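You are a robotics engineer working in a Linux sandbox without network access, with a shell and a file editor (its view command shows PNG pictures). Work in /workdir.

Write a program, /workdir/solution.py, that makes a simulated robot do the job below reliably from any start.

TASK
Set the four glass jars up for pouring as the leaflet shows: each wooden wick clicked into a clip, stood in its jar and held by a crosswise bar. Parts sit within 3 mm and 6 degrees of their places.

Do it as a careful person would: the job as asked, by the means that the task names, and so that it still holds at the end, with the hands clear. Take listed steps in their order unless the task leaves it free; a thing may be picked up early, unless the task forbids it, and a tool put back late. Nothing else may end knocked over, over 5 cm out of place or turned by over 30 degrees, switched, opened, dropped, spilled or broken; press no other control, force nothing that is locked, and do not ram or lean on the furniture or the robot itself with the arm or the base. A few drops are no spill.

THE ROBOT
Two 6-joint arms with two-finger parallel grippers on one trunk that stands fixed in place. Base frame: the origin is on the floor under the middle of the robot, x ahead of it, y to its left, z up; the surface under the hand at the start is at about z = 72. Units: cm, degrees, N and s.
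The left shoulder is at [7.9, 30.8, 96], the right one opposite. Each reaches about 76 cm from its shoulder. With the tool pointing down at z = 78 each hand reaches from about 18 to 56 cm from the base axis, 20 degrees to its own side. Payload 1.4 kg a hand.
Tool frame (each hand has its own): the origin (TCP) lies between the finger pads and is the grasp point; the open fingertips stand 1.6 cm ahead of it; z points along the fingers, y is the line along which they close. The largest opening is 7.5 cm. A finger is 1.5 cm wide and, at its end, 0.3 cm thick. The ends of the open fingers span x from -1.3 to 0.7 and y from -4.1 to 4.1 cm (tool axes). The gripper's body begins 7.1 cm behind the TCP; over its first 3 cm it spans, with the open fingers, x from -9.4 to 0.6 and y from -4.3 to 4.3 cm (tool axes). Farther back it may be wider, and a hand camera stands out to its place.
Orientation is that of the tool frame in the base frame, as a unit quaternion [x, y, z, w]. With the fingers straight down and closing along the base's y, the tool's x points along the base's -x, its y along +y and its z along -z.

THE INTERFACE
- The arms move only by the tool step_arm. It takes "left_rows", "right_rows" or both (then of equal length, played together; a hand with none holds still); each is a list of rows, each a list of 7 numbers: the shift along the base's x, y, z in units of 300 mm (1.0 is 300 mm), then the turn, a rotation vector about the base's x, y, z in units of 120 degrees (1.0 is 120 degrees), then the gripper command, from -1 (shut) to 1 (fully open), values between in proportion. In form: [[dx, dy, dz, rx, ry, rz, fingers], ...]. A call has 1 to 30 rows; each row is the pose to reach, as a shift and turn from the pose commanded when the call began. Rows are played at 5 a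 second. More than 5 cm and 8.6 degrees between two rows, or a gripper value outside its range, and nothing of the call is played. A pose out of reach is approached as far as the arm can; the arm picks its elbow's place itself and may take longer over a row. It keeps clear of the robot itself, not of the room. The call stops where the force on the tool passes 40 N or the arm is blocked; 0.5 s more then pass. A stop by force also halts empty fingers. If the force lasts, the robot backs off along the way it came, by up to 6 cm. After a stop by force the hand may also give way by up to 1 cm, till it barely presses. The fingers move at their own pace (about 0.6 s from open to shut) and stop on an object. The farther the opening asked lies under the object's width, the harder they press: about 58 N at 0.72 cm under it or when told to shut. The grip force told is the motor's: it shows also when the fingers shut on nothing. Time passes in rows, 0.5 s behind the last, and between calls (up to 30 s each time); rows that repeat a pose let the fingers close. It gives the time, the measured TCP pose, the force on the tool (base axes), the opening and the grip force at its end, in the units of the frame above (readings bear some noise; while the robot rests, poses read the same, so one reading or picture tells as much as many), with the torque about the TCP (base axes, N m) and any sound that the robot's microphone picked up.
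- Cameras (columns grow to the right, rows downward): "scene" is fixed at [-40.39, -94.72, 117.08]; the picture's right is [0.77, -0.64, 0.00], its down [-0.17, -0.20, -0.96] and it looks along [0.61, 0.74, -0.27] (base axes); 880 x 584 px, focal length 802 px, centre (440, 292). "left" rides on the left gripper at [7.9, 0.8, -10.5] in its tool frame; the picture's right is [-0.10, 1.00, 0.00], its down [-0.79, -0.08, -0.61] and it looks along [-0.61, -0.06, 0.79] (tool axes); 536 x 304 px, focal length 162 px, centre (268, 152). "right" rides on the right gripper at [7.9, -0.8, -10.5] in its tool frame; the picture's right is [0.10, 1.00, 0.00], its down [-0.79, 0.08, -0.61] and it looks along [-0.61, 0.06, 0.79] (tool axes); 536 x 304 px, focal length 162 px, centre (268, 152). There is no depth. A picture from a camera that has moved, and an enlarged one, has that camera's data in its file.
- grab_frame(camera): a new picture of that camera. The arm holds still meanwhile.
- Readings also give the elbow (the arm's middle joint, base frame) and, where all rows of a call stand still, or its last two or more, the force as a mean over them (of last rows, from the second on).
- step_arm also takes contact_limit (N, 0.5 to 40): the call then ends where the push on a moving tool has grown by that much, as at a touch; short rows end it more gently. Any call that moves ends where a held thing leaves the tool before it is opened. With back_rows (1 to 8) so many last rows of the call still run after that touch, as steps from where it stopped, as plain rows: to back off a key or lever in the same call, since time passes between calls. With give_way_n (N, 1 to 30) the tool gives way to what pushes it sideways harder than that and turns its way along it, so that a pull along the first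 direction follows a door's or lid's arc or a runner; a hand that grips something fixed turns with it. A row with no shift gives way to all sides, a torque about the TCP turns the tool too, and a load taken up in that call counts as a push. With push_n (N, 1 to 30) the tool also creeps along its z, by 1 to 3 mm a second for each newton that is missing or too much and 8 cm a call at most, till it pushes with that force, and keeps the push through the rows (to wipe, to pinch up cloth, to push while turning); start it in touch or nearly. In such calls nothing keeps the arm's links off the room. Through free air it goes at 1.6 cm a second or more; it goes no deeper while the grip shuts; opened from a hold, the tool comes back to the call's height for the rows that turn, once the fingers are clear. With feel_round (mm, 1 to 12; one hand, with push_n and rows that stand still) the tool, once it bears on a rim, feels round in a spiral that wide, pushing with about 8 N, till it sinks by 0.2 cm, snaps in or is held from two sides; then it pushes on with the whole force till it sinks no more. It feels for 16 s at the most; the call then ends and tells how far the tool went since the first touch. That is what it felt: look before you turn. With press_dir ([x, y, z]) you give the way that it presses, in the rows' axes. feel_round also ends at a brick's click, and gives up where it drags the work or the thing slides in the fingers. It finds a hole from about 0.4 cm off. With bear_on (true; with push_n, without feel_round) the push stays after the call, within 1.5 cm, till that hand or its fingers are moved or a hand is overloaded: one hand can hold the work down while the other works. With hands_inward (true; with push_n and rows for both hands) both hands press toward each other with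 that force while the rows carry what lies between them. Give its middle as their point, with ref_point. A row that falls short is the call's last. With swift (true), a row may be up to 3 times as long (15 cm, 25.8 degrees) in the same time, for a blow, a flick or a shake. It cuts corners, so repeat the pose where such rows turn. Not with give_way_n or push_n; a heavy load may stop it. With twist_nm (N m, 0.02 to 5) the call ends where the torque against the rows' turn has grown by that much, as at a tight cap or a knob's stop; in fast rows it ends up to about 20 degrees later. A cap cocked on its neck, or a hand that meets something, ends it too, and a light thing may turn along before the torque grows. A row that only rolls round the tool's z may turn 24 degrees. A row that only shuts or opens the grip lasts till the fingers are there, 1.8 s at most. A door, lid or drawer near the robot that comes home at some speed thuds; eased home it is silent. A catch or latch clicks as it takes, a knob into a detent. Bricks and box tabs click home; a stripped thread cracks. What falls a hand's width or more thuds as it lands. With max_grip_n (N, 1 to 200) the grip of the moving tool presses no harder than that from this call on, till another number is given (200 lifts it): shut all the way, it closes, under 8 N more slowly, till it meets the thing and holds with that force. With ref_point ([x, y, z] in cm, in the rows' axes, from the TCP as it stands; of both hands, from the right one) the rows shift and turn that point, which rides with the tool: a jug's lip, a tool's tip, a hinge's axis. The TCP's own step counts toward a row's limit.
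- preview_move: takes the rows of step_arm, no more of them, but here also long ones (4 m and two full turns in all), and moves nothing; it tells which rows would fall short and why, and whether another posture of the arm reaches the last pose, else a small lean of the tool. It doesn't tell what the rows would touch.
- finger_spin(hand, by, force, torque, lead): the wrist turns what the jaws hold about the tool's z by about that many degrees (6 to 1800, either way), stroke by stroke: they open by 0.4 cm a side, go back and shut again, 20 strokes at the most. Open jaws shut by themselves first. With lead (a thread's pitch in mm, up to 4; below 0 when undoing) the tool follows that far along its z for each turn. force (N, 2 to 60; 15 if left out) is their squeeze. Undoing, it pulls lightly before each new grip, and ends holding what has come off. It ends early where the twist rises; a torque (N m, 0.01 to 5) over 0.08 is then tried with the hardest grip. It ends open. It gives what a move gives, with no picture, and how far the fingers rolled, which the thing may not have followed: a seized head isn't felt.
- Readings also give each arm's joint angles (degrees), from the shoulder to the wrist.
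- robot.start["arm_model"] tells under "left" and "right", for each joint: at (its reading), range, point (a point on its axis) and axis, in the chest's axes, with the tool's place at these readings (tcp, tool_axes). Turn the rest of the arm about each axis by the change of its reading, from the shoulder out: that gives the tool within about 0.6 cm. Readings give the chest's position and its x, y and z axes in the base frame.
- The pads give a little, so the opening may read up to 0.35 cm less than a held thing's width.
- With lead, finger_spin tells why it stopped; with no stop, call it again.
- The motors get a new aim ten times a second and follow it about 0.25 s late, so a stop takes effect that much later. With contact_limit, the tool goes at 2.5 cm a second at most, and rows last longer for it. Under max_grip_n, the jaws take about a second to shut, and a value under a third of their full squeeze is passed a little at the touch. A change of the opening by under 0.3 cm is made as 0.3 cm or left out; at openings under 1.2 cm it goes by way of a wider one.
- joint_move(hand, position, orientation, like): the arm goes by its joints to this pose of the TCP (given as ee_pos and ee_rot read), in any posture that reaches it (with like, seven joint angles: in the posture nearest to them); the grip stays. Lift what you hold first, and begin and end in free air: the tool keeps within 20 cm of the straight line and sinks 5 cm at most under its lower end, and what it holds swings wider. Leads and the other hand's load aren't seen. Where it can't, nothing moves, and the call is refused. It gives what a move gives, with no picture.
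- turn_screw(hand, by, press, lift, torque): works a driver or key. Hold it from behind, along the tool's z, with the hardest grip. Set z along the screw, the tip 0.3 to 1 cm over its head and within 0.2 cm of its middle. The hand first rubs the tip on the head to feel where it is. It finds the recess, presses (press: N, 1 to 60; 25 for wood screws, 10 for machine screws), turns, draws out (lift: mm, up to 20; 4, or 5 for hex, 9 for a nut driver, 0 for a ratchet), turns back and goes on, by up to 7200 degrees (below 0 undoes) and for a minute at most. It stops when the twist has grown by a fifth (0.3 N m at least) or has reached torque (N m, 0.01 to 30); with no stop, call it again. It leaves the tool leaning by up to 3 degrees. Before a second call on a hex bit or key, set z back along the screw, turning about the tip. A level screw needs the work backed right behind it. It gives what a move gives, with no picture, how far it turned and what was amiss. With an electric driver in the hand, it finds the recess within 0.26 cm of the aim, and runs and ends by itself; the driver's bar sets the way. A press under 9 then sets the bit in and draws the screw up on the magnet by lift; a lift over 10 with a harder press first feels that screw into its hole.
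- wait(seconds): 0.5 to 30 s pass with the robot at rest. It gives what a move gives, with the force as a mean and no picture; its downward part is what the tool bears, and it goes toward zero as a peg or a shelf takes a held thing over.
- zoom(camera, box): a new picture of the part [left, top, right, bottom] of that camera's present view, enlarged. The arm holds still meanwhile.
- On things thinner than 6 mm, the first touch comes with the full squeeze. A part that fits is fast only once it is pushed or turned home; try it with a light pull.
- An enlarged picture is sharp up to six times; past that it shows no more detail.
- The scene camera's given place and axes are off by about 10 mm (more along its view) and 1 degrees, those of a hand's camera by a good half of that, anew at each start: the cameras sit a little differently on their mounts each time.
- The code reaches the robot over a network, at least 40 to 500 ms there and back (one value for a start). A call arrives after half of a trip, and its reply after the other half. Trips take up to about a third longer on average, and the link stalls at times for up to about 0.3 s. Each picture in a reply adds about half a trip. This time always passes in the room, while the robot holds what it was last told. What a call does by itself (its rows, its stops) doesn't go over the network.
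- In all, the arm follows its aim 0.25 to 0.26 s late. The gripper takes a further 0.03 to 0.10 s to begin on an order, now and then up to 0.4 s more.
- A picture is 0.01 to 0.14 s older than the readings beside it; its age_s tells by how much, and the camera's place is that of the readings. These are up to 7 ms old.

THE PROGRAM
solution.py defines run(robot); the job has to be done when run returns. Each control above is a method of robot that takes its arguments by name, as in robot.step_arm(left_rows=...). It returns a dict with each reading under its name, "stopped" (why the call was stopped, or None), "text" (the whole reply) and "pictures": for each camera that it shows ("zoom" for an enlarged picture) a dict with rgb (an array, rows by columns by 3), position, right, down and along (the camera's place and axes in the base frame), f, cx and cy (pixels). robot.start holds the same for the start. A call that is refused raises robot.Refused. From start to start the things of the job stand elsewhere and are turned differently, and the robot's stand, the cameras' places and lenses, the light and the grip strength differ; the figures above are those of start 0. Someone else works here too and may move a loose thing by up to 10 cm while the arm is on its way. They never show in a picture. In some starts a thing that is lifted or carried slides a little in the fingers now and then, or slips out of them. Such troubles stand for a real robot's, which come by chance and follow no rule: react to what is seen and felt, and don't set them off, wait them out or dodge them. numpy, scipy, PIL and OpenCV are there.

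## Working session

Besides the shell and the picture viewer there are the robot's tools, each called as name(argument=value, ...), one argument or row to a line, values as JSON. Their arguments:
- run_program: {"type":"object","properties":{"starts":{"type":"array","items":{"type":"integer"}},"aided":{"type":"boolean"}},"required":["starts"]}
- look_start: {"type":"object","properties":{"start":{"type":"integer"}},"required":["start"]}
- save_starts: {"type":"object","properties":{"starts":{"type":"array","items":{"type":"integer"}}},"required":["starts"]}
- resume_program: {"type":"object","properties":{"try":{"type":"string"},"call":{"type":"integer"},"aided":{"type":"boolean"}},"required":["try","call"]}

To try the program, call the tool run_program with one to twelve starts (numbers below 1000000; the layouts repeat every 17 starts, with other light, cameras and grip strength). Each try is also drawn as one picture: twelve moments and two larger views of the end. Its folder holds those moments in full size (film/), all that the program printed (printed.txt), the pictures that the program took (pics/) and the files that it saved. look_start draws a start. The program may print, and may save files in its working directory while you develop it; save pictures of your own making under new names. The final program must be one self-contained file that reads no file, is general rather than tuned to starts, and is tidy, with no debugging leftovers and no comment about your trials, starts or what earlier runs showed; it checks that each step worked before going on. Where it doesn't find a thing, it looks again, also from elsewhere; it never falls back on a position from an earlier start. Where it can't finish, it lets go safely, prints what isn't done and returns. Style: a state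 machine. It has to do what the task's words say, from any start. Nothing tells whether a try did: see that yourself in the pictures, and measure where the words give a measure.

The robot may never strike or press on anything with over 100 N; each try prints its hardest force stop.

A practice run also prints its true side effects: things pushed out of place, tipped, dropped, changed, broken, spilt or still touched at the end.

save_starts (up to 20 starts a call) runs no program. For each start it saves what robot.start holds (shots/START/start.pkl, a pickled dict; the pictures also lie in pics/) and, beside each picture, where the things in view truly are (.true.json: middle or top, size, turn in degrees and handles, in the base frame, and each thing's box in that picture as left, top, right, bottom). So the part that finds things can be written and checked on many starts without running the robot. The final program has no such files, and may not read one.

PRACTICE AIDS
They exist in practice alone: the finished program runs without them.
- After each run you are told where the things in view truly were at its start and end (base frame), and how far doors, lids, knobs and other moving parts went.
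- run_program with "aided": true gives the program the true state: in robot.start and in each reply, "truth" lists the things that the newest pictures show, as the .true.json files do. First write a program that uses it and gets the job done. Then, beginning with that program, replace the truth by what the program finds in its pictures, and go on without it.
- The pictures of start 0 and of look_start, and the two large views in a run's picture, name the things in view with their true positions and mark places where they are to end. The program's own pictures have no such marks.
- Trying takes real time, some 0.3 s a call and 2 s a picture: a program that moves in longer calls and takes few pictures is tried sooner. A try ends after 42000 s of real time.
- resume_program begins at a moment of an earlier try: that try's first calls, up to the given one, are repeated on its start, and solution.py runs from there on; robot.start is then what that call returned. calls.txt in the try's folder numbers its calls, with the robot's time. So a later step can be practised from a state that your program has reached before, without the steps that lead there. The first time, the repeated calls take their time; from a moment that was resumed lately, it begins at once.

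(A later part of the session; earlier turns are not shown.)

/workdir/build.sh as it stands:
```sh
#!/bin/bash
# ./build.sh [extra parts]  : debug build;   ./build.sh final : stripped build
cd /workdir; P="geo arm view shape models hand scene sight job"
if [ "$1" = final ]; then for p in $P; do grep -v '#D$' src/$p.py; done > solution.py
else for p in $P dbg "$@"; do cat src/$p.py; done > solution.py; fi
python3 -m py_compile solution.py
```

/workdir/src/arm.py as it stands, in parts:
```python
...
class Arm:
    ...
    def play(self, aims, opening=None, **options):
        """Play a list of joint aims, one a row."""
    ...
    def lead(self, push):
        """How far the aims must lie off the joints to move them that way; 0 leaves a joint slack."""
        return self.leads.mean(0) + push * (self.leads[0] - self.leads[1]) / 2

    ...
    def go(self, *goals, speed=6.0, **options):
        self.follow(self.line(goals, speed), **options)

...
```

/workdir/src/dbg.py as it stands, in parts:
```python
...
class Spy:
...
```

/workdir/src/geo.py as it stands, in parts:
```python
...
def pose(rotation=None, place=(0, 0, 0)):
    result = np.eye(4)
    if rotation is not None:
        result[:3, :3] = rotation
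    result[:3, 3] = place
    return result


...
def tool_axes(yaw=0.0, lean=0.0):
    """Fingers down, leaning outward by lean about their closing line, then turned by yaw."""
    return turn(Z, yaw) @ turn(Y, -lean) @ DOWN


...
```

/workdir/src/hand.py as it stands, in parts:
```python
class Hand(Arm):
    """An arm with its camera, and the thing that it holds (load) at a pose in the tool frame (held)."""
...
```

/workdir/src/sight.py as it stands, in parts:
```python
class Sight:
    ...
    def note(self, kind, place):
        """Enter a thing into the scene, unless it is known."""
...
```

```bash
cd /workdir && cat src/scene.py; cat dev.py dm.py dz.py
```

```text
@dataclass(eq=False)
class Thing:
    kind: Kind
    place: np.ndarray
    pocket: int = None      # where it belongs, once it has been put there
    done: bool = False      # it was seen to sit as it should
    failures: int = 0

    @property
    def corners(self):
        return apply(self.place, self.kind.shape.corners)


def distances(points, place, bulk):
    """How far points lie from a box with rounded upright edges."""
    length, width, rounding, height = bulk
    local = apply(inverse(place), points)
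    beside = np.linalg.norm(np.maximum(np.abs(local[:, :2]) - (length, width), 0), axis=1) - rounding
    return np.hypot(np.maximum(beside, 0), np.maximum(np.abs(local[:, 2] - height / 2) - height / 2, 0))


def hull_points(kind):
    """Points all round a thing, in its own frame."""
    length, width, rounding, height = kind.bulk
    ring = circle(0, 0, 0, 1, 12)[0]
    ring = ring * rounding + np.clip(ring * 1.5, -1, 1) * (length, width, 0)
    return np.vstack([ring + z * Z for z in np.linspace(0, height, 2 + int(height / 2.5))])


class Scene:
    """What is known of the things on the table."""

    def __init__(self):
        self.kit, self.jig, self.things = None, None, []

    def loose(self, kind):
        return [thing for thing in self.things if thing.kind is kind and not thing.done]

    def seated(self, kind, pocket):
        return next((t for t in self.things if t.kind is kind and t.done and t.pocket == pocket), None)

    def seat(self, kind, pocket):
        """Where a thing belongs in a pocket: crosswise to the jig."""
        return self.jig.place @ upright(Jig.POCKETS[pocket], 0, Jig.FLOOR + kind.seat, 90)

    def inset(self, points):
        """How far inside the mat's rim points lie."""
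        local = apply(inverse(self.kit.place), points)
        return np.minimum(np.minimum(local[..., 0] - Kit.NEAR, Kit.FAR - local[..., 0]), Kit.SIDE - np.abs(local[..., 1]))

    def ground(self, point):
        return TABLE + MAT * (self.inset(point) > 0)

    def bare(self, points):
        """Whether a picture has shown nothing but table round these points."""
        return apply(inverse(self.kit.place), points)[:, 0].min() > Kit.NEAR - 1.5

    def base_near(self, place):
        """The jig or the mat, whichever lies nearer."""
        to_jig = distances(place[None, :3, 3] * (1, 1, 0) + TABLE * Z, self.jig.place, JIG.bulk)[0]
        return self.kit if -self.inset(place[:3, 3]) < to_jig else self.jig

    def move_base(self, base, place):
        """The jig or the mat has been moved, with all that stands on it."""
        change = place @ inverse(base.place)
        for thing in self.things:
            if thing.pocket is not None if base is self.jig else self.inset(thing.place[:3, 3]) > 0:
                thing.place = change @ thing.place
        base.place = place

    def clearance(self, points, skip=()):
        """How near points come to what stands on the table, or to the leaflet behind the rack."""
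        boxes = [(thing.place, thing.kind.bulk) for thing in self.things + [self.kit, self.jig] if thing not in skip]
        boxes.append((self.kit.place @ pose(turn(Y, 15), (6, 9, 0)), (2, 24, 0, 34)))
        return min(distances(points, place, bulk).min() for place, bulk in boxes)


class Planner:
    """Weighs the ways to take and to put a thing: which hand, turned how, leaning how far."""
    LEANS = (20, 12, 28, 35, 3)
    RELAY = 3.0

    def __init__(self, scene, hands):
        self.scene, self.hands = scene, hands

    def effort(self, hand, place, opening, rise, skip):
        """The cost of working at this pose of the tool and coming down to it by rise."""
        room = min(self.scene.clearance(apply(raised(place, z), hand_points(opening)), skip) for z in (0, rise / 2, rise))
        if room < 0.15:
            return math.inf
        cost = hand.strain(raised(place, rise)) + 2 * max(1.2 - room, 0) ** 2
        return cost if math.isinf(cost) else (cost + hand.strain(place)) / 2

    def grasps(self, hand, thing):
        """(cost, grasp) for each way to take a thing."""
        kind, options = thing.kind, []
        for yaw in (0, 90, 180, 270) if kind is CLIP else kind.turns:
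            aside = abs(wrap(heading(thing.place) + yaw - hand.bearing(thing.place)))
            for lean in self.LEANS if aside < (50 if kind is JAR else 115) else ():
                grasp = kind.grasp(yaw, lean)
                cost = self.effort(hand, thing.place @ grasp, kind.opening, kind.hover, [thing])
                options.append((cost + ((lean - 18) / 20) ** 2, grasp))
        return sorted((option for option in options if option[0] < math.inf), key=lambda option: option[0])

    def putting(self, hand, kind, grasp, target, rise, skip):
        """(cost, target as turned) for the best way to put a thing there."""
        options = [(math.inf, target)]
        for yaw in kind.turns:
            place = target @ pose(turn(Z, yaw))
            aside = abs(wrap(heading(place @ grasp) + 180 - hand.bearing(target)))
            if aside < (70 if kind is JAR else 115):
                options.append((self.effort(hand, place @ grasp, kind.width + 1, rise, skip) + (aside / 200) ** 2, place))
        return min(options, key=lambda option: option[0])

    def seating(self, hand, thing, grasp, pocket):
        kind = STALK if thing.kind is WICK else thing.kind
        skip = [thing] + [other for other in self.scene.things if other.done and other.pocket == pocket]
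        return self.putting(hand, kind, grasp, self.scene.seat(kind, pocket), kind.entry + 1.5, skip)

    def clicking(self, hand, wick, grasp, clips):
        """(cost, pose of the clip as turned, clip) for the best clip to click a wick into."""
        options = [(math.inf, None, None)]
        for clip in clips:
            cost, place = self.putting(hand, WICK, grasp, clip.place, 3.0, [wick, clip])
            options.append((cost + clip.failures + apart(clip.place, self.scene.jig.place) / 20, place, clip))
        return min(options, key=lambda option: option[0])

    def fetching(self, things, pocket, clips=()):
        """(cost, hand, thing, grasp) for the best way to get one of the things on its way to a pocket."""
        choice = (math.inf, None, None, None)
        for thing in things:
            extra = 2 * thing.failures + apart(thing.place, self.scene.seat(JAR, pocket)) / 25
            for hand in self.hands:
                for cost, grasp in self.grasps(hand, thing):
                    cost += extra
                    if cost < choice[0] and thing.kind is WICK:
                        cost += self.clicking(hand, thing, grasp, clips)[0]
                    if cost < choice[0] and thing.kind is not CLIP:
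                        cost += min(self.seating(hand, thing, grasp, pocket)[0], self.RELAY)
                    if cost < choice[0]:
                        choice = (cost, hand, thing, grasp)
        return choice

    def spots(self, thing):
        """(cost, pose) of free and level places for a thing: on the mat, or on the table to its left."""
        scene, ring = self.scene, hull_points(thing.kind)[:12]
        least = {BAR: 1.2, JAR: 1.5}.get(thing.kind, 0.9)
        for x in np.arange(Kit.NEAR, -4, 1.5):
            for y in np.arange(-8, 33, 1.5):
                for yaw in (0,) if thing.kind is JAR else (0, -30, -60, -90, 30):
                    place = scene.kit.place @ upright(x, y, 0, yaw)
                    place[2, 3] = scene.ground(place[:3, 3])
                    points = apply(place, ring)
                    inset = scene.inset(points)
                    if inset.min() > 0.5 or (inset.max() < -0.9 and scene.bare(points)):
                        room = scene.clearance(np.vstack([points, place[:3, 3]]), [thing])
                        if room > least:
                            yield 0.5 * max(least + 1.5 - room, 0) + 0.3 * (inset.min() < 0), place

    def relaying(self, hand, thing, grasp, pocket):
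        """(cost, pose) for the best place to set a thing down so that its next step is easy."""
        kind, taker = thing.kind, next(other for other in self.hands if other is not hand)
        if kind is CLIP:
            taker = min(self.hands, key=lambda other: other.stretch(self.scene.kit.place))
        takes = [(WICK if kind is CLIP else kind).grasp(yaw, 28) for yaw in (0, 180)]

        def guess(spot):
            stretches = hand.stretch(spot[1] @ grasp), min(taker.stretch(spot[1] @ take) for take in takes)
            return spot[0] + sum(max(stretch - 47, 0) ** 2 / 10 for stretch in stretches)

        choice = (math.inf, None)
        for rank, (cost, spot) in enumerate(sorted(self.spots(thing), key=guess)):
            if rank > (15 if choice[0] < self.RELAY else 150):
                break
            effort, place = self.putting(hand, kind, grasp, spot, 2.5, [thing])
            cost += effort
            if cost < choice[0]:
                before, thing.place = thing.place, spot
                if kind is CLIP:
                    cost += self.clicking(taker, None, WICK.grasp(0, 20), [thing])[0]
                else:
                    cost += min([c + self.seating(taker, thing, g, pocket)[0] for c, g in self.grasps(taker, thing)[:3]] + [50])
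                thing.place = before
                choice = min(choice, (cost, place), key=lambda option: option[0])
        return choice
import pickle,json,glob,os,sys
def load(*parts):
    for p in parts: exec(compile(open(f'/workdir/src/{p}.py').read(),p,'exec'),globals())
load('geo','arm','view','shape')
np.set_printoptions(precision=2,suppress=True,linewidth=200)
def pic(path):
    p=json.load(open(path+'.json')); p['rgb']=cv2.imread(path+'.png')[:,:,::-1].copy(); return p
def draw(view,shape,place,im=None,k=2,col=(0,255,0)):
    if im is None: im=cv2.resize(view.rgb[:,:,::-1],None,fx=k,fy=k,interpolation=cv2.INTER_CUBIC)
    _,px,_=traces(view,shape,place)
    for u in px: cv2.circle(im,tuple(int(round(x*16)) for x in (u+.5)*k-.5),14,col,-1,cv2.LINE_AA,4)
    return im
def tile(ims,cols,name='m'):
    h=max(i.shape[0] for i in ims);w=max(i.shape[1] for i in ims)
    ims=[np.pad(i,((0,h-i.shape[0]),(0,w-i.shape[1]),(0,0))) for i in ims]
    while len(ims)%cols: ims.append(np.zeros_like(ims[0]))
    cv2.imwrite(f'/workdir/v/{name}.jpg',np.vstack([np.hstack(ims[i:i+cols]) for i in range(0,len(ims),cols)]),[1,92])
def deg(g): return np.r_[g[:3],np.degrees(g[3:])]
def shapefit(make,p0,items,spread=(2,2,2,5,5,5),rounds=5,reach=3,sp=None):
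    """items: list of [views,place]; joint fit of shape parameters and places"""
    from scipy.optimize import least_squares
    p=np.array(p0,float)
    for it in range(rounds):
        sh=make(p); obs=[]
        for i,(views,pl) in enumerate(items):
            pl=items[i][1]=track(views,sh,pl,spread,(reach,2)).place
            for v in views:
                pts,px,n=traces(v,sh,pl)
                idx=np.array([np.abs(sh.points-q).sum(1).argmin() for q in pts])
                off,st=edges_near(v,px,n,reach,0.8)
                w=(st/(st+.03))**2*np.exp(-.5*(off/(reach*.5))**2); b=w.argmax(1); a=np.arange(len(b))
                obs.append((i,v,idx,px+n*off[a,b][:,None],n,np.sqrt(w[a,b])))
        def res(x):
            s=make(x[:len(p)]).points
            if len(s)!=len(sh.points): raise Exception('count')
            return np.concatenate([np.sum((v.project(apply(moved(items[i][1],x[len(p)+6*i:][:6]),s[idx]))-u)*n,1)*w for i,v,idx,u,n,w in obs]+[(x[:len(p)]-p0)*(sp if sp is not None else 3)]+[x[len(p):]*.5])
        o=least_squares(res,np.r_[p,np.zeros(6*len(items))],loss='soft_l1',f_scale=.4,max_nfev=8)
        p=o.x[:len(p)]
        for i in range(len(items)): items[i][1]=moved(items[i][1],o.x[len(p)+6*i:][:6])
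    print('rms',np.std(o.fun).round(2),'p',np.round(p,3).tolist())
    return p
load('models','hand','scene')
def note(*a): pass
def show(*a,**k): pass
def unpack(d):
    v=View(dict(rgb=d['rgb'],right=X,down=Y,along=Z,position=(0,0,0),f=d['f'],cx=d['centre'][0]+.5,cy=d['centre'][1]+.5)); v.eye=d['eye'].copy(); v.hidden=d['hidden'].copy(); return v
def bgr(v,mask=True,k=1):
    im=v.rgb[:,:,::-1].copy()
    if mask: cv2.drawContours(im,cv2.findContours(v.hidden,cv2.RETR_LIST,cv2.CHAIN_APPROX_NONE)[0],-1,(255,0,255),1)
    return im if k==1 else cv2.resize(im,None,fx=k,fy=k,interpolation=cv2.INTER_CUBIC)
def views(run):
    out={}
    with open(glob.glob(f'/workdir/runs/{run}*')[0]+'/views.pkl','rb') as f:
        while True:
            try: n,name,d,items=pickle.load(f)
            except EOFError: return out
            d['rgb']=cv2.imdecode(d['rgb'],1); d['hidden']=cv2.imdecode(d['hidden'],0); out[n]=(unpack(d),name,items)
import sys,glob,cv2,numpy as np
# dm.py run first last [cols] : montage of debug pictures
d=glob.glob(f'/workdir/runs/{sys.argv[1]}*')[0]; ns=[]
for a in sys.argv[2].split(','):
    p=[int(x) for x in a.split('-')]; ns+=list(range(p[0],p[-1]+1))
cols=int(sys.argv[3]) if len(sys.argv)>3 else 3
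ims=[cv2.imread(f'{d}/d{n:03d}.jpg') for n in ns]; ims=[cv2.resize(i,(536,304)) for i in ims if i is not None]
while len(ims)%cols: ims.append(np.zeros_like(ims[0]))
cv2.imwrite('/workdir/v/m.jpg',np.vstack([np.hstack(ims[i:i+cols]) for i in range(0,len(ims),cols)]),[1,90])
import sys
from dev import *
# dz.py run list cols k [raw] : enlarged raw debug views
V=views(sys.argv[1]); ns=[]
for a in sys.argv[2].split(','):
    p=[int(x) for x in a.split('-')]; ns+=list(range(p[0],p[-1]+1))
k=float(sys.argv[4]); crop=int(sys.argv[5]) if len(sys.argv)>5 else 0; ims=[]
for n in ns:
    v,name,it=V[n]; im=v.rgb[:,crop:536-crop,::-1]; im=np.clip(im*min(2,200/np.percentile(im,98)),0,255).astype(np.uint8)
    im=cv2.resize(im,None,fx=k,fy=k,interpolation=cv2.INTER_CUBIC); cv2.putText(im,'%d %s'%(n,name),(4,16),0,.5,(0,255,255)); ims.append(im)
tile(ims,int(sys.argv[3]))
```

```bash
cd /workdir && ls runs | tail -5; D=runs/019_start12; ls $D | head -3; grep -n "== pull" $D/dbg.txt; awk '/== pull/{f=1} f' $D/dbg.txt | cut -c1-200
```

```text
017_start0
018_start0
019_start0
019_start12
019_start7
calls.txt
d001.jpg
d002.jpg
185:[57 c137] == pull 185.8
[57 c137] == pull 185.8
[57 c137] travel left [ 49.2    3.21  85.5   -0.44 -19.59  -1.28] height 83.85 q [ 33.  45.  70.  46. 101.  30.]
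[57 c138]   miss [ 0.11 -0.53 -0.23 -0.23 -0.18  0.29] [ 1.  1. -1.  1.  1.  1.] [ 0.18 -0.31  0.58] [-3.   2.4 -0.1]
[58 c139] anchor left mat 0.71 165 [-0.86  0.54 -0.28 -0.07 -0.65 -0.49] sd [0.06 0.05 0.1  0.6  0.8  0.38]
[58 c140]   miss [-0.11 -0.37  0.27 -0.02 -0.12  0.14] [-1.  1. -1.  1.  0.  1.] [-0.02  0.07  0.18] [-4.4  2.9 -1.1]
[59 c141] anchor left mat 0.69 164 [-0.03 -0.05 -0.05  0.1  -0.15 -0.05] sd [0.06 0.05 0.1  0.55 0.7  0.34]
[59 c142]   miss [ 0.04 -0.26  0.03 -0.26 -0.07 -0.06] [ 0.  1.  1. -1. -1. -1.] [ 0.1  -0.13  0.23] [-1.3 -0.7  0.3]
[60 c143] anchor left mat 0.7 163 [ 0.05  0.04 -0.02 -0.14  0.23 -0.13] sd [0.08 0.06 0.11 0.68 0.93 0.52]
[61 c144] anchor left mat 0.69 163 [ 0.   -0.   -0.    0.01  0.02  0.  ] sd [0.08 0.06 0.11 0.7  0.93 0.52]
[61 c144] steer 0.23 [ 0.17 -0.14]
[61 c145]   trim [ 0.17 -0.14] [-0.    0.41] [ 0.04 -0.02  0.04  0.57  0.06 -0.02]
[61 c146]   trim [-0.1   0.03] [-0.   -0.19] [ 0.    0.   -0.07 -0.79 -0.04  0.02]
[61 c147]   trim [ 0.28 -0.25] [-0.06  0.69] [-0.05 -0.01  0.01  0.61  0.    0.  ]
[62 c148] anchor left mat 0.71 164 [-0.01 -0.01 -0.01  0.05  0.04  0.02] sd [0.07 0.06 0.1  0.61 0.86 0.46]
[62 c148] steer 0.04 [ 0.01 -0.03]
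[62 c148] grasp error [ 0.03 -0.01  0.2  -0.19  0.18 -0.2 ]
[62 c150]   miss [-0.04  0.51 -0.4   0.23  0.05  0.04] [ 0. -1. -1.  1.  0.  0.] [ 0.03  0.03 -0.25] [ 2.3 -2.2 -0.5]
[63 c151] anchor left mat 0.73 159 [-0.17 -0.27  0.19  0.98 -0.39  0.57] sd [0.05 0.04 0.09 0.56 0.69 0.31]
[64 c152] load wick 0.75 101 [ 0.02 -0.04  0.   -0.13  0.17 -2.79] width 0.02
[64 c152] == click 205.9
[64 c152] travel left [ 43.09   3.35  85.4    0.5  -19.54   1.04] height 85.4 q [ 37.  36.  85.  41. 101.  36.]
[64 c153]   miss [-0.09  0.56 -0.59  0.11  0.02 -0.22] [ 1. -1.  1. -1.  1.  1.] [ 0.19 -0.02 -0.15] [ 4.7 -3.8  0.5]
[65 c154] anchor left mat 0.7 175 [ 0.07  0.22 -0.01 -0.07 -0.14  0.09] sd [0.08 0.05 0.1  0.57 0.6  0.49]
[66 c155] find clip 0.67 194 [ 0.04 -0.05  0.01  0.07 -0.06  0.6 ] at [43.14  3.28 72.81  0.13 -0.09 -1.11]
[67 c156] load wick 0.82 103 [ 0.01 -0.02 -0.   -0.02  0.08 -1.07] width 0.02
[67 c157]   miss [-0.22  0.16  0.22 -0.26  0.04 -0.32] [ 1.  1.  1. -1.  1.  1.] [ 0.07  0.21 -0.21] [-1.7  2.9 -1.1]
[68 c158] find clip 0.69 170 [-0.07 -0.03  0.01  0.   -0.02 -0.19] at [43.07  3.25 72.82  0.14 -0.11 -1.3 ]
[68 c158] steer 0.3 [0.13 0.27]
[68 c159]   trim [0.13 0.27] [ 0.36 -0.  ] [ 0.39  0.02 -0.07  0.02 -0.01 -0.03]
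[69 c160] find clip 0.67 171 [-0.03 -0.06 -0.    0.06  0.02 -0.07] at [43.04  3.19 72.82  0.2  -0.09 -1.37]
[69 c160] steer 0.06 [0.   0.06]
[69 c161]   miss [-0.01  0.18 -0.36 -0.   -0.03 -0.05] [ 0.  1.  1. -1. -1.  1.] [ 0.13 -0.1   0.03] [ 1.7 -1.4  0. ]
[70 c162] find clip 0.7 162 [-0.02 -0.05  0.    0.01  0.    1.92] at [43.02  3.14 72.82  0.21 -0.08  0.55]
[70 c162] steer 0.1 [-0.04  0.1 ]
[70 c163]   trim [-0.04  0.1 ] [ 0.07 -0.16] [ 0.02 -0.02 -0.02 -0.02  0.02  0.  ]
[70 c164]   trim [-0.02  0.08] [ 0.06 -0.12] [ 0.07 -0.03 -0.01 -0.37 -0.    0.05]
[70 c165]   trim [ 0.11 -0.1 ] [-0.    0.27] [-0.04  0.01  0.    0.49  0.01 -0.08]
[70 c166]   trim [-0.09  0.1 ] [ 0.   -0.24] [ 0.03  0.01 -0.04 -0.35 -0.03  0.04]
[70 c167]   trim [ 0.06 -0.06] [-0.    0.15] [-0.01  0.03 -0.03  0.36  0.04 -0.  ]
[71 c168] find clip 0.72 161 [ 0.05 -0.04 -0.   -0.   -0.02  1.45] at [43.07  3.09 72.82  0.21 -0.1   2.  ]
[71 c168] steer 0.17 [-0.12  0.12]
[71 c169]   trim [-0.12  0.12] [ 0.  -0.3] [-0.01 -0.05 -0.06 -0.23 -0.03 -0.01]
[72 c170] find clip 0.7 161 [ 0.04 -0.07  0.   -0.03 -0.02  0.03] at [43.11  3.03 72.82  0.19 -0.12  2.03]
[72 c170] steer 0.09 [-0.03  0.08]
[73 c172] slit 0.75 [ 0.02 -0.06  0.29] [ 0.08 -0.07  0.2 ] [-0.14  0.36 -3.47]
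[73 c175] REPLY step_arm None ['heard: snap'] ["left joints allow a turn about the tool's z of", 'heard']
[73 c175] pressed 16 True [-5.   2.6 19.4] [ 0.    0.61 -0.16 -0.06 -0.08 -0.03]
[73 c178]   miss [-0.03 -0.02 -0.19 -0.06 -0.09 -0.06] [ 0. -1. -1.  1.  0.  0.] [ 0.11 -0.08  0.11] [ 0.5 -0.5 -1.4]
[74 c179] load clipped wick 0.75 252 [-0.13  0.08  0.04  0.22  0.05  3.56] width 0.02
[74 c179] == deliver 238.1
[74 c179] seating 0.02
[74 c179] == install 238.1
[74 c179] travel left [ 44.67  38.02  90.49  -5.62 -18.86 -16.46] height 89.26 q [-13.  19.  99.  43.  79. -28.]
[74 c180]   miss [ 0.05  0.17 -0.1   0.55  0.36  0.27] [-1.  1. -1.  1. -1. -1.] [-0.21  0.   -0.11] [-2.  -0.1 -1.5]
[75 c181] anchor left jig 0.71 286 [ 0.94 -0.4   0.14 -0.87  0.45  0.03] sd [0.03 0.03 0.05 0.24 0.31 0.1 ]
[76 c182] load clipped wick 0.66 255 [-0.12  0.04  0.15 -0.67  0.59 -0.7 ] width 0.02
[76 c183]   miss [ 0.1  -0.29 -0.21  0.01 -0.02  0.12] [-1. -1.  1. -1.  1.  0.] [ 0.15 -0.05  0.29] [1.2 0.  0.4]
[77 c184] anchor left jig 0.71 293 [ 0.03  0.01 -0.06 -0.04  0.06 -0.03] sd [0.03 0.03 0.04 0.22 0.31 0.1 ]
[77 c184] steer 0.25 [ 0.25 -0.03]
[77 c185]   miss [0.02 0.17 0.09 0.02 0.17 0.06] [-1.  1.  1. -1.  1.  0.] [-0.11  0.01 -0.15] [-2.1 -0.6 -1. ]
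[78 c186] anchor left jig 0.7 289 [-0.05  0.01  0.04  0.11 -0.02  0.  ] sd [0.03 0.02 0.03 0.19 0.32 0.11]
[78 c186] steer 0.43 [-0.43 -0.  ]
[78 c187]   trim [-0.43 -0.  ] [ 0.14 -0.8 ] [ 0.1  -0.02 -0.02 -0.78 -0.01 -0.1 ]
[79 c188] anchor left jig 0.7 282 [-0.02  0.05 -0.01 -0.03 -0.03  0.2 ] sd [0.03 0.02 0.03 0.19 0.31 0.11]
[79 c188] steer 0.08 [-0.01  0.08]
[80 c190] anchor left jig 0.71 282 [ 0.02 -0.05  0.13  0.07 -0.14 -0.12] sd [0.03 0.02 0.03 0.19 0.31 0.11]
[81 c191] load clipped wick 0.64 255 [ 0.12 -0.04 -0.15 -0.05  0.11  0.04] width 0.02
[81 c191] seated [ 0.35  0.09  0.22  0.31 -0.34  0.16] [-7.2 -1.4  4.9]
[81 c194]   miss [ 0.07 -0.41 -0.19 -0.03 -0.01  0.06] [ 0. -1. -1.  1.  0.  0.] [ 0.2  -0.01  0.36] [-1.3 -0.4 -0.4]
[81 c194] == inspect 260.8
[82 c195] anchor left jig 0.71 280 [ 0.02 -0.01 -0.15 -0.12  0.07 -0.05] sd [0.03 0.03 0.03 0.2  0.33 0.11]
[83 c196] find clipped wick 0.67 305 [ 0.05 -0.08 -0.1  -0.24  0.52  1.26] at [ 45.01  38.16  73.71   0.14   0.08 -15.3 ]
[83 c196] RESULT clipped wick 0 [0.43 0.1  0.23] 0.16 1.48
[83 c196] TROUBLE the clipped wick does not sit right
[83 c196] == recover 260.8
[83 c196] == finish 260.8
```

```bash
cd /workdir && D=runs/019_start0; awk '/== pull/{f=1} f' $D/dbg.txt | cut -c1-200
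```

```text
[55 c133] == pull 155.7
[55 c133] travel left [28.  32.4 98.   0.   0.   0. ] height 83.15 q [ -5.   0. 104.  75.  90.  -7.]
[55 c134]   miss [-0.12 -0.95 -0.12  0.04  0.12  0.01] [-1. -1.  1.  1. -1. -1.] [-0.01  0.08  0.39] [-2.7 -0.5 -0.7]
[55 c134] travel right [ 48.13 -11.56  85.5    0.05 -19.6    0.14] height 85.5 q [24. 43. 74. 49. 97. 20.]
[55 c135]   miss [-0.03 -0.51  0.66  0.1  -0.36  0.01] [ 1.  1. -1. -1.  1.  1.] [-0.3  -0.05  0.08] [-4.6 -2.1 -0.8]
[56 c136] anchor right mat 0.78 155 [-0.34  0.05  0.6   0.74 -0.03  0.22] sd [0.07 0.05 0.12 0.79 1.11 0.42]
[56 c137]   miss [-0.06 -0.21  0.29  0.1  -0.28 -0.04] [ 1.  1. -1. -1.  1.  0.] [-0.15 -0.04  0.02] [-3.9 -1.  -1.2]
[57 c138] anchor right mat 0.77 154 [-0.    0.05  0.    0.02  0.01 -0.01] sd [0.07 0.05 0.11 0.73 1.06 0.39]
[57 c139]   miss [-0.07 -0.12 -0.21  0.39 -0.17  0.04] [ 0.  1.  1. -1.  1.  0.] [-0.01 -0.01  0.17] [-0.2 -0.7  0.3]
[58 c140] anchor right mat 0.74 156 [ 0.08  0.19 -0.14 -0.56  0.05 -0.2 ] sd [0.07 0.05 0.09 0.62 0.97 0.4 ]
[59 c141] anchor right mat 0.74 156 [ 0.05  0.09 -0.1  -0.39 -0.1  -0.22] sd [0.07 0.05 0.09 0.59 0.96 0.38]
[59 c141] steer 0.2 [0.1  0.17]
[59 c142]   trim [0.1  0.17] [-0.14  0.29] [-0.1   0.01 -0.04  0.04 -0.    0.  ]
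[59 c143]   trim [0.13 0.09] [-0.    0.29] [ 0.03 -0.03  0.06  0.26  0.   -0.02]
[60 c144] anchor right mat 0.75 156 [ 0.03  0.07 -0.04 -0.12  0.09 -0.02] sd [0.06 0.05 0.08 0.56 0.97 0.37]
[60 c144] steer 0.1 [-0.02  0.1 ]
[60 c144] grasp error [ 0.04  0.23 -0.11 -1.06  0.45 -0.55]
[60 c146]   miss [-0.01  0.44 -0.36 -0.02  0.02 -0.01] [ 0. -1. -1.  1.  0.  0.] [ 0.11  0.04 -0.18] [5.8 2.1 0.3]
[61 c147] anchor right mat 0.77 152 [-0.17 -0.25  0.23  0.94 -0.02  0.5 ] sd [0.07 0.05 0.12 0.84 1.09 0.41]
[62 c148] load wick 0.81 97 [ 0.02  0.01  0.   -0.05  0.04  0.1 ] width 0.03
[62 c148] == click 174.3
[62 c148] travel right [ 42.11 -11.54  85.09   0.13 -19.21   0.24] height 85.09 q [27. 32. 93. 41. 98. 23.]
[62 c149]   miss [-0.01  0.3   0.07  0.27  0.08 -0.05] [ 1. -1.  1. -1.  1.  1.] [-0.18 -0.13 -0.24] [ 0.8  0.6 -0.2]
[63 c150] anchor right mat 0.77 168 [-0.03 -0.14 -0.06 -0.04 -0.33  0.09] sd [0.08 0.04 0.1  0.62 0.77 0.52]
[64 c151] find clip 0.77 175 [-0.06 -0.09  0.01  0.1  -0.11  0.12] at [ 42.04 -11.62  72.81   0.24  -0.09   0.48]
[65 c152] load wick 0.81 97 [-0.01 -0.01 -0.   -0.09 -0.    0.03] width 0.03
[65 c153]   miss [-0.01  0.18 -0.16  0.01  0.25 -0.06] [-1.  1.  1. -1. -1.  0.] [ 0.08 -0.05 -0.05] [ 3.5  0.4 -0.4]
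[66 c154] find clip 0.71 169 [-0.   -0.03  0.01  0.12 -0.08 -0.12] at [ 42.03 -11.65  72.81   0.36  -0.17   0.36]
[66 c154] steer 0.11 [ 0.09 -0.06]
[66 c155]   miss [-0.04  0.1  -0.27  0.13 -0.06 -0.05] [ 0.  1.  1. -1. -1.  1.] [0.08 0.03 0.04] [ 0.2 -0.1 -0.3]
[67 c156] find clip 0.74 155 [ 0.01  0.04 -0.    0.04 -0.02 -0.24] at [ 42.04 -11.61  72.81   0.39  -0.19   0.12]
[67 c156] steer 0.25 [-0.21 -0.14]
[67 c157]   trim [-0.21 -0.14] [ 0.05 -0.44] [ 0.1  -0.01 -0.   -0.8  -0.04  0.02]
[67 c158]   trim [0.15 0.14] [-0.08  0.36] [-0.09  0.02 -0.03  0.06  0.03 -0.03]
[67 c159]   trim [0.17 0.06] [0.   0.32] [ 0.05 -0.03  0.01  0.15 -0.02  0.02]
[67 c160]   trim [0.07 0.07] [-0.    0.16] [-0.05  0.01 -0.03  0.06 -0.02  0.03]
[67 c161]   trim [0.07 0.04] [-0.    0.14] [-0.1  -0.    0.03  0.01  0.   -0.04]
[68 c162] find clip 0.59 169 [-0.28  0.15  0.    0.34 23.21  0.48] at [ 41.77 -11.46  72.81   0.64  22.41   0.71]
[68 c162] steer 0.26 [ 0.17 -0.2 ]
[68 c163]   trim [ 0.17 -0.2 ] [0.35 0.11] [ 0.23  0.03 -0.05  0.13  0.01 -0.  ]
[68 c164]   trim [ 0.05 -0.07] [0.12 0.  ] [ 0.14 -0.04  0.03 -0.04  0.05  0.01]
[69 c165] find clip 0.57 164 [-0.02  0.16 -0.08 -0.08  0.81  0.16] at [ 41.74 -11.3   72.74   0.5   23.16   0.84]
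[69 c165] steer 0.18 [ 0.   -0.18]
[69 c166]   trim [ 0.   -0.18] [ 0.22 -0.13] [ 0.22 -0.    0.03 -0.17 -0.01 -0.01]
[70 c167] find clip 0.59 164 [-0.01  0.18  0.01  0.09 -0.43  0.16] at [ 41.73 -11.13  72.74   0.52  22.77   1.04]
[70 c167] steer 0.17 [ 0.02 -0.17]
[70 c168]   trim [ 0.02 -0.17] [ 0.22 -0.1 ] [ 0.2   0.02 -0.09 -0.1  -0.01  0.03]
[71 c169] find clip 0.59 165 [ 0.02  0.18  0.02 -0.12  0.13 -0.01] at [ 41.75 -10.95  72.76   0.41  22.89   0.97]
[71 c169] steer 0.16 [ 0.04 -0.16]
[71 c170]   trim [ 0.04 -0.16] [ 0.22 -0.06] [ 0.07 -0.05  0.04 -0.1  -0.01 -0.02]
[71 c171]   trim [ 0.04 -0.1 ] [ 0.15 -0.  ] [ 0.13 -0.02 -0.01  0.01 -0.    0.  ]
[72 c173] slit 0.62 [ 0.16 -0.03  0.41] [ 0.46 -0.02  0.2 ] [ -0.2  -23.24  -0.11]
[72 c174]   miss [-0.09 -0.38  0.27 -0.65 -0.12  0.13] [ 1. -1. -1.  1.  1.  1.] [0.19 0.08 0.17] [ 1.6 -0.2 -1.2]
[73 c175] find clip 0.6 173 [-0.    0.03  0.01  0.86 -3.92  0.82] at [ 41.75 -10.92  72.77   0.91  19.26   2.09]
[73 c175] steer 0.31 [0.29 0.12]
[73 c176]   trim [0.29 0.12] [0.   0.54] [-0.04  0.04 -0.05  0.34 -0.07 -0.01]
[73 c177]   trim [0.13 0.04] [0.   0.23] [-0.08 -0.01  0.   -0.02  0.01  0.01]
[73 c178]   trim [ 0.17 -0.01] [0.12 0.26] [ 0.2  -0.01 -0.01  0.3   0.08 -0.01]
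[74 c179] find clip 0.58 157 [ 0.02 -0.03  0.05 -0.27 -3.14 -0.29] at [ 41.77 -10.94  72.82   0.74  16.28   1.68]
[74 c179] steer 0.06 [-0.04  0.04]
[74 c180]   miss [-0.01  0.05  0.03 -0.25 -0.09 -0.14] [ 0.  1.  1. -1. -1. -1.] [ 0.06  0.04 -0.04] [ 1.5 -0.3 -0.2]
[75 c181] find clip 0.64 139 [ 0.03  0.06  0.04 -0.05 -3.44  0.74] at [ 41.8  -10.88  72.87   0.51  12.96   2.38]
[75 c181] steer 0.3 [-0.28 -0.12]
[75 c182]   trim [-0.28 -0.12] [-0.   -0.53] [-0.01  0.03 -0.   -0.61  0.05  0.02]
[76 c183] find clip 0.59 155 [-0.02  0.14 -0.18 -0.74 10.37 -0.3 ] at [ 41.78 -10.75  72.69  -0.1   22.79   1.96]
[76 c183] steer 0.21 [-0.11 -0.17]
[76 c184]   trim [-0.11 -0.17] [ 0.14 -0.32] [ 0.18 -0.05 -0.   -0.27 -0.02 -0.03]
[77 c185] find clip 0.59 162 [-0.04  0.2   0.05  0.06  0.19  0.29] at [ 41.74 -10.55  72.74  -0.17  22.96   2.28]
[77 c185] steer 0.17 [ 0.02 -0.17]
[77 c186]   trim [ 0.02 -0.17] [ 0.21 -0.11] [ 0.26  0.03 -0.06 -0.09 -0.02  0.01]
[78 c187] find clip 0.6 164 [-0.02  0.21 -0.02  0.16  0.13  0.3 ] at [ 41.72 -10.33  72.72  -0.14  23.08   2.65]
[78 c187] steer 0.17 [ 0.01 -0.17]
[78 c188]   trim [ 0.01 -0.17] [ 0.22 -0.12] [ 0.18 -0.03  0.02 -0.01  0.01 -0.02]
[78 c189]   trim [-0.05 -0.07] [ 0.05 -0.13] [-0.02 -0.01 -0.01 -0.59 -0.03  0.02]
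[78 c190]   trim [0.25 0.1 ] [0.05 0.48] [-0.02 -0.02 -0.01  0.38  0.02 -0.04]
[78 c191]   trim [ 0.08 -0.03] [0.09 0.1 ] [ 0.06 -0.01  0.03 -0.06  0.01  0.02]
[78 c192]   trim [0.07 0.01] [0.   0.13] [-0.01 -0.03  0.05 -0.03  0.   -0.  ]
[79 c193] find clip 0.61 165 [ 0.02  0.21  0.08  0.16 -0.59 -0.11] at [ 41.74 -10.12  72.81   0.05  22.54   2.59]
[79 c193] steer 0.21 [ 0.09 -0.19]
[79 c194]   trim [ 0.09 -0.19] [ 0.29 -0.  ] [ 0.31  0.01  0.    0.    0.01 -0.01]
[79 c194] TROUBLE the hand does not settle over its aim
[79 c194] == recover 222.2
[79 c194] == finish 222.2
```

```bash
cd /workdir && python3 dz.py 019_start0 66-69 2 1.6 60 && cp v/m.jpg v/a.jpg && python3 dm.py 019_start12 70-83 4
```

```text
(no output)
```

View /workdir/v/a.jpg

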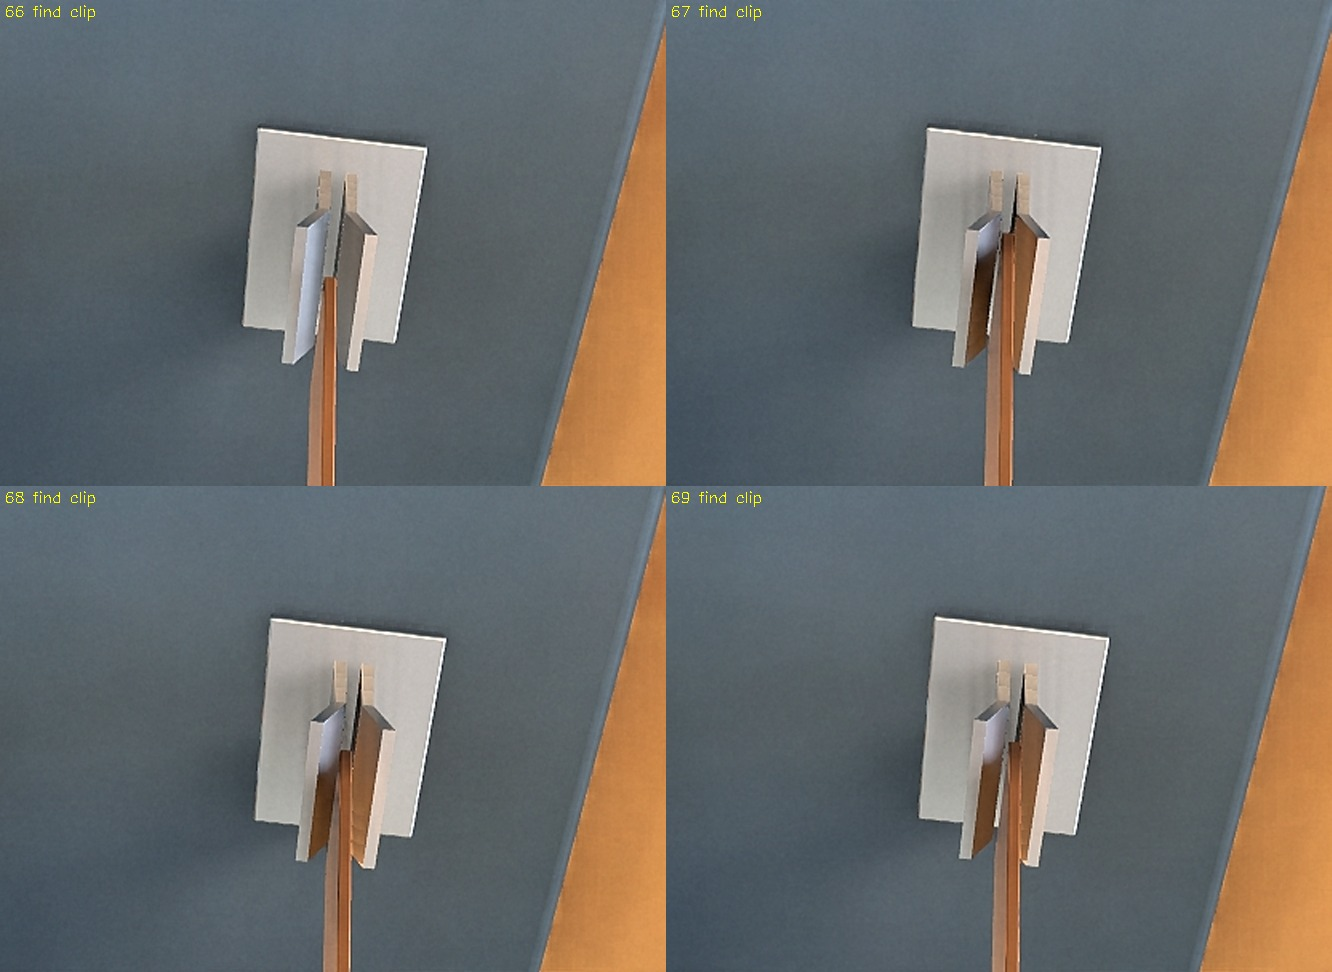

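View /workdir/v/m.jpg

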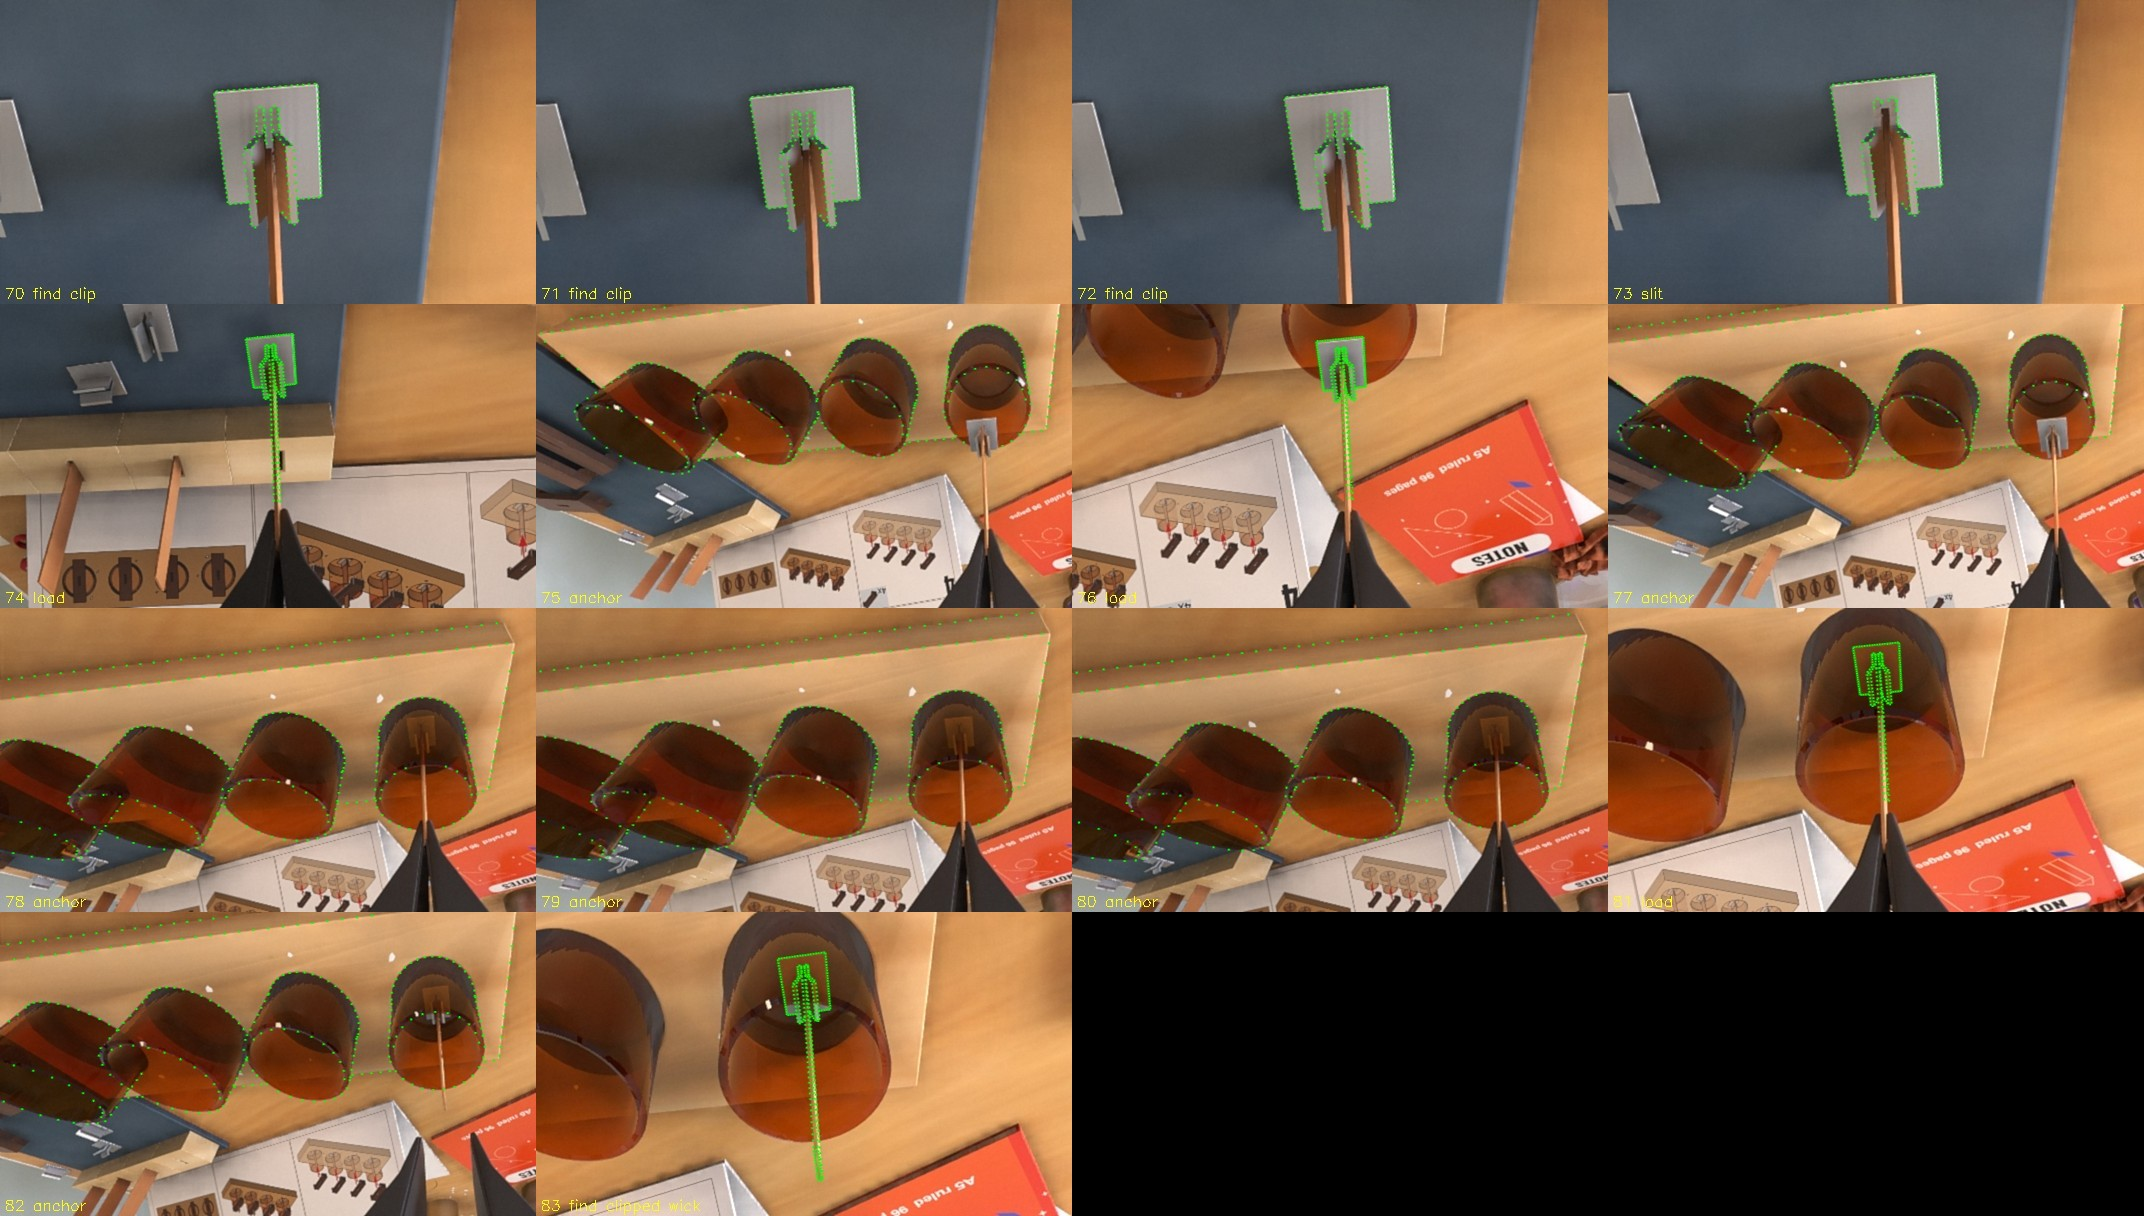

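```bash
cd /workdir && cat > src/t_j4.py <<'EOF'

def run(robot):
    robot=Spy(robot); rng=np.random.default_rng(1)
    for side,y in (('left',20),('right',-20)):
        h=Hand(robot,side)
        h.go(pose(tool_axes(0,20),(43,y,92)),speed=20)
        e4=np.eye(6)[3]
        for name,way,back,rows in (('A-',-1,0.6,2),('B+',1,0.6,2),('C-',-1,1.0,2),('D-ramp',-1,0.8,0),('E-',-1,0.35,2)):
            errs=[]; other=[]
            for k in range(8):
                start=h.q; goal=start+e4*np.radians(rng.uniform(-.3,.3))
                away=goal-way*e4*np.radians(back)+h.lead(-way*e4)
                aim=goal+h.lead(way*e4)
                if rows: h.play([away]*2+[aim]*rows+[goal+h.lead(0)])
                else: h.play([away]*2+[aim-way*e4*np.radians(back)*s for s in (1,.66,.33,0,0)]+[goal+h.lead(0)])
                errs.append(np.degrees(h.q-goal)[3]); other.append(np.degrees(h.q-goal))
            note(side,name,np.array(errs),np.std(errs),np.abs(other).max(0),np.degrees(h.leads[:,3]))
        h.go(pose(tool_axes(),(28,1.6*y,98)),speed=20)
EOF
./build.sh t_j4 && echo ok
```

```text
ok
```

run_program(
  starts=[12,0],
)

```text
start 12: the program ran to its end; ended at 161 s after 84 calls; force stops 0; side effects: none; picture: runs/020_start12/film.png
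truly, at the start (base frame, cm): pouring jig middle [40.2, 26.2, 73.4], turned 74.0 degrees; glass jar middle [36.9, 63.6, 75.8], turned -90.0 degrees; wick clip middle [43.0, 3.6, 73.4], turned 0.0 degrees; centring bar middle [27.9, 5.8, 72.8], turned 86.0 degrees; glass jar middle [36.9, 54.4, 75.8], turned -90.0 degrees; wick clip middle [43.0, -1.8, 73.4], turned 0.0 degrees; centring bar middle [34.7, -1.8, 73.6], turned 0.0 degrees; glass jar middle [46.1, 54.4, 75.8], turned -90.0 degrees; wick clip middle [45.4, -5.1, 73.4], turned 95.0 degrees; centring bar middle [34.7, -7.2, 73.6], turned 0.0 degrees; glass jar middle [46.1, 63.6, 75.8], turned -90.0 degrees; wick clip middle [46.3, -19.5, 72.6], turned -172.0 degrees; centring bar middle [39.3, -14.3, 73.2], turned -108.0 degrees; wooden wick middle [49.0, 3.7, 77.5], turned 0.0 degrees; wooden wick middle [49.0, -1.9, 77.5], turned 0.0 degrees; wooden wick middle [49.0, -7.1, 77.5], turned 0.0 degrees
truly, at the end (base frame, cm): pouring jig middle [40.2, 26.2, 73.4], turned 74.0 degrees; glass jar middle [36.9, 63.6, 75.8], turned -90.0 degrees; wick clip middle [43.0, 3.6, 73.4], turned 0.0 degrees; centring bar middle [27.9, 5.8, 72.8], turned 86.0 degrees; glass jar middle [36.9, 54.4, 75.8], turned -90.0 degrees; wick clip middle [43.0, -1.8, 73.4], turned 0.0 degrees; centring bar middle [34.7, -1.8, 73.6], turned 0.0 degrees; glass jar middle [46.1, 54.4, 75.8], turned -90.0 degrees; wick clip middle [45.4, -5.1, 73.4], turned 95.0 degrees; centring bar middle [34.7, -7.2, 73.6], turned 0.0 degrees; glass jar middle [46.1, 63.6, 75.8], turned -90.0 degrees; wick clip middle [46.3, -19.5, 72.6], turned -172.0 degrees; centring bar middle [39.3, -14.3, 73.2], turned -108.0 degrees; wooden wick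 middle [49.0, 3.7, 77.5], turned 0.0 degrees; wooden wick middle [49.0, -1.9, 77.5], turned 0.0 degrees; wooden wick middle [49.0, -7.1, 77.5], turned 0.0 degrees

start 0: the program ran to its end; ended at 149 s after 84 calls; force stops 0; side effects: none; picture: runs/020_start0/film.png
truly, at the start (base frame, cm): pouring jig middle [44.3, 13.1, 73.4], turned -95.0 degrees; glass jar middle [36.9, 48.6, 75.8], turned -90.0 degrees; wick clip middle [43.0, -11.4, 73.4], turned 0.0 degrees; centring bar middle [27.7, -6.7, 72.8], turned 89.0 degrees; glass jar middle [36.9, 39.4, 75.8], turned -90.0 degrees; wick clip middle [43.0, -16.8, 73.4], turned 0.0 degrees; centring bar middle [34.7, -16.8, 73.6], turned 0.0 degrees; glass jar middle [46.1, 39.4, 75.8], turned -90.0 degrees; wick clip middle [43.0, -22.2, 73.4], turned 0.0 degrees; centring bar middle [34.7, -22.2, 73.6], turned 0.0 degrees; glass jar middle [46.1, 48.6, 75.8], turned -90.0 degrees; wick clip middle [43.0, -27.6, 73.4], turned 0.0 degrees; centring bar middle [35.4, -29.8, 73.6], turned 36.0 degrees; wooden wick middle [49.0, -11.3, 77.5], turned 0.0 degrees; wooden wick middle [49.0, -16.9, 77.5], turned 0.0 degrees; wooden wick middle [49.0, -22.1, 77.5], turned 0.0 degrees
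truly, at the end (base frame, cm): pouring jig middle [44.3, 13.1, 73.4], turned -95.0 degrees; glass jar middle [36.9, 48.6, 75.8], turned -90.0 degrees; wick clip middle [43.0, -11.4, 73.4], turned 0.0 degrees; centring bar middle [27.7, -6.7, 72.8], turned 89.0 degrees; glass jar middle [36.9, 39.4, 75.8], turned -90.0 degrees; wick clip middle [43.0, -16.8, 73.4], turned 0.0 degrees; centring bar middle [34.7, -16.8, 73.6], turned 0.0 degrees; glass jar middle [46.1, 39.4, 75.8], turned -90.0 degrees; wick clip middle [43.0, -22.2, 73.4], turned 0.0 degrees; centring bar middle [34.7, -22.2, 73.6], turned 0.0 degrees; glass jar middle [46.1, 48.6, 75.8], turned -90.0 degrees; wick clip middle [43.0, -27.6, 73.4], turned 0.0 degrees; centring bar middle [35.4, -29.8, 73.6], turned 36.0 degrees; wooden wick middle [49.0, -11.3, 77.5], turned 0.0 degrees; wooden wick middle [49.0, -16.9, 77.5], turned 0.0 degrees; wooden wick middle [49.0, -22.1, 77.5], turned 0.0 degrees
```

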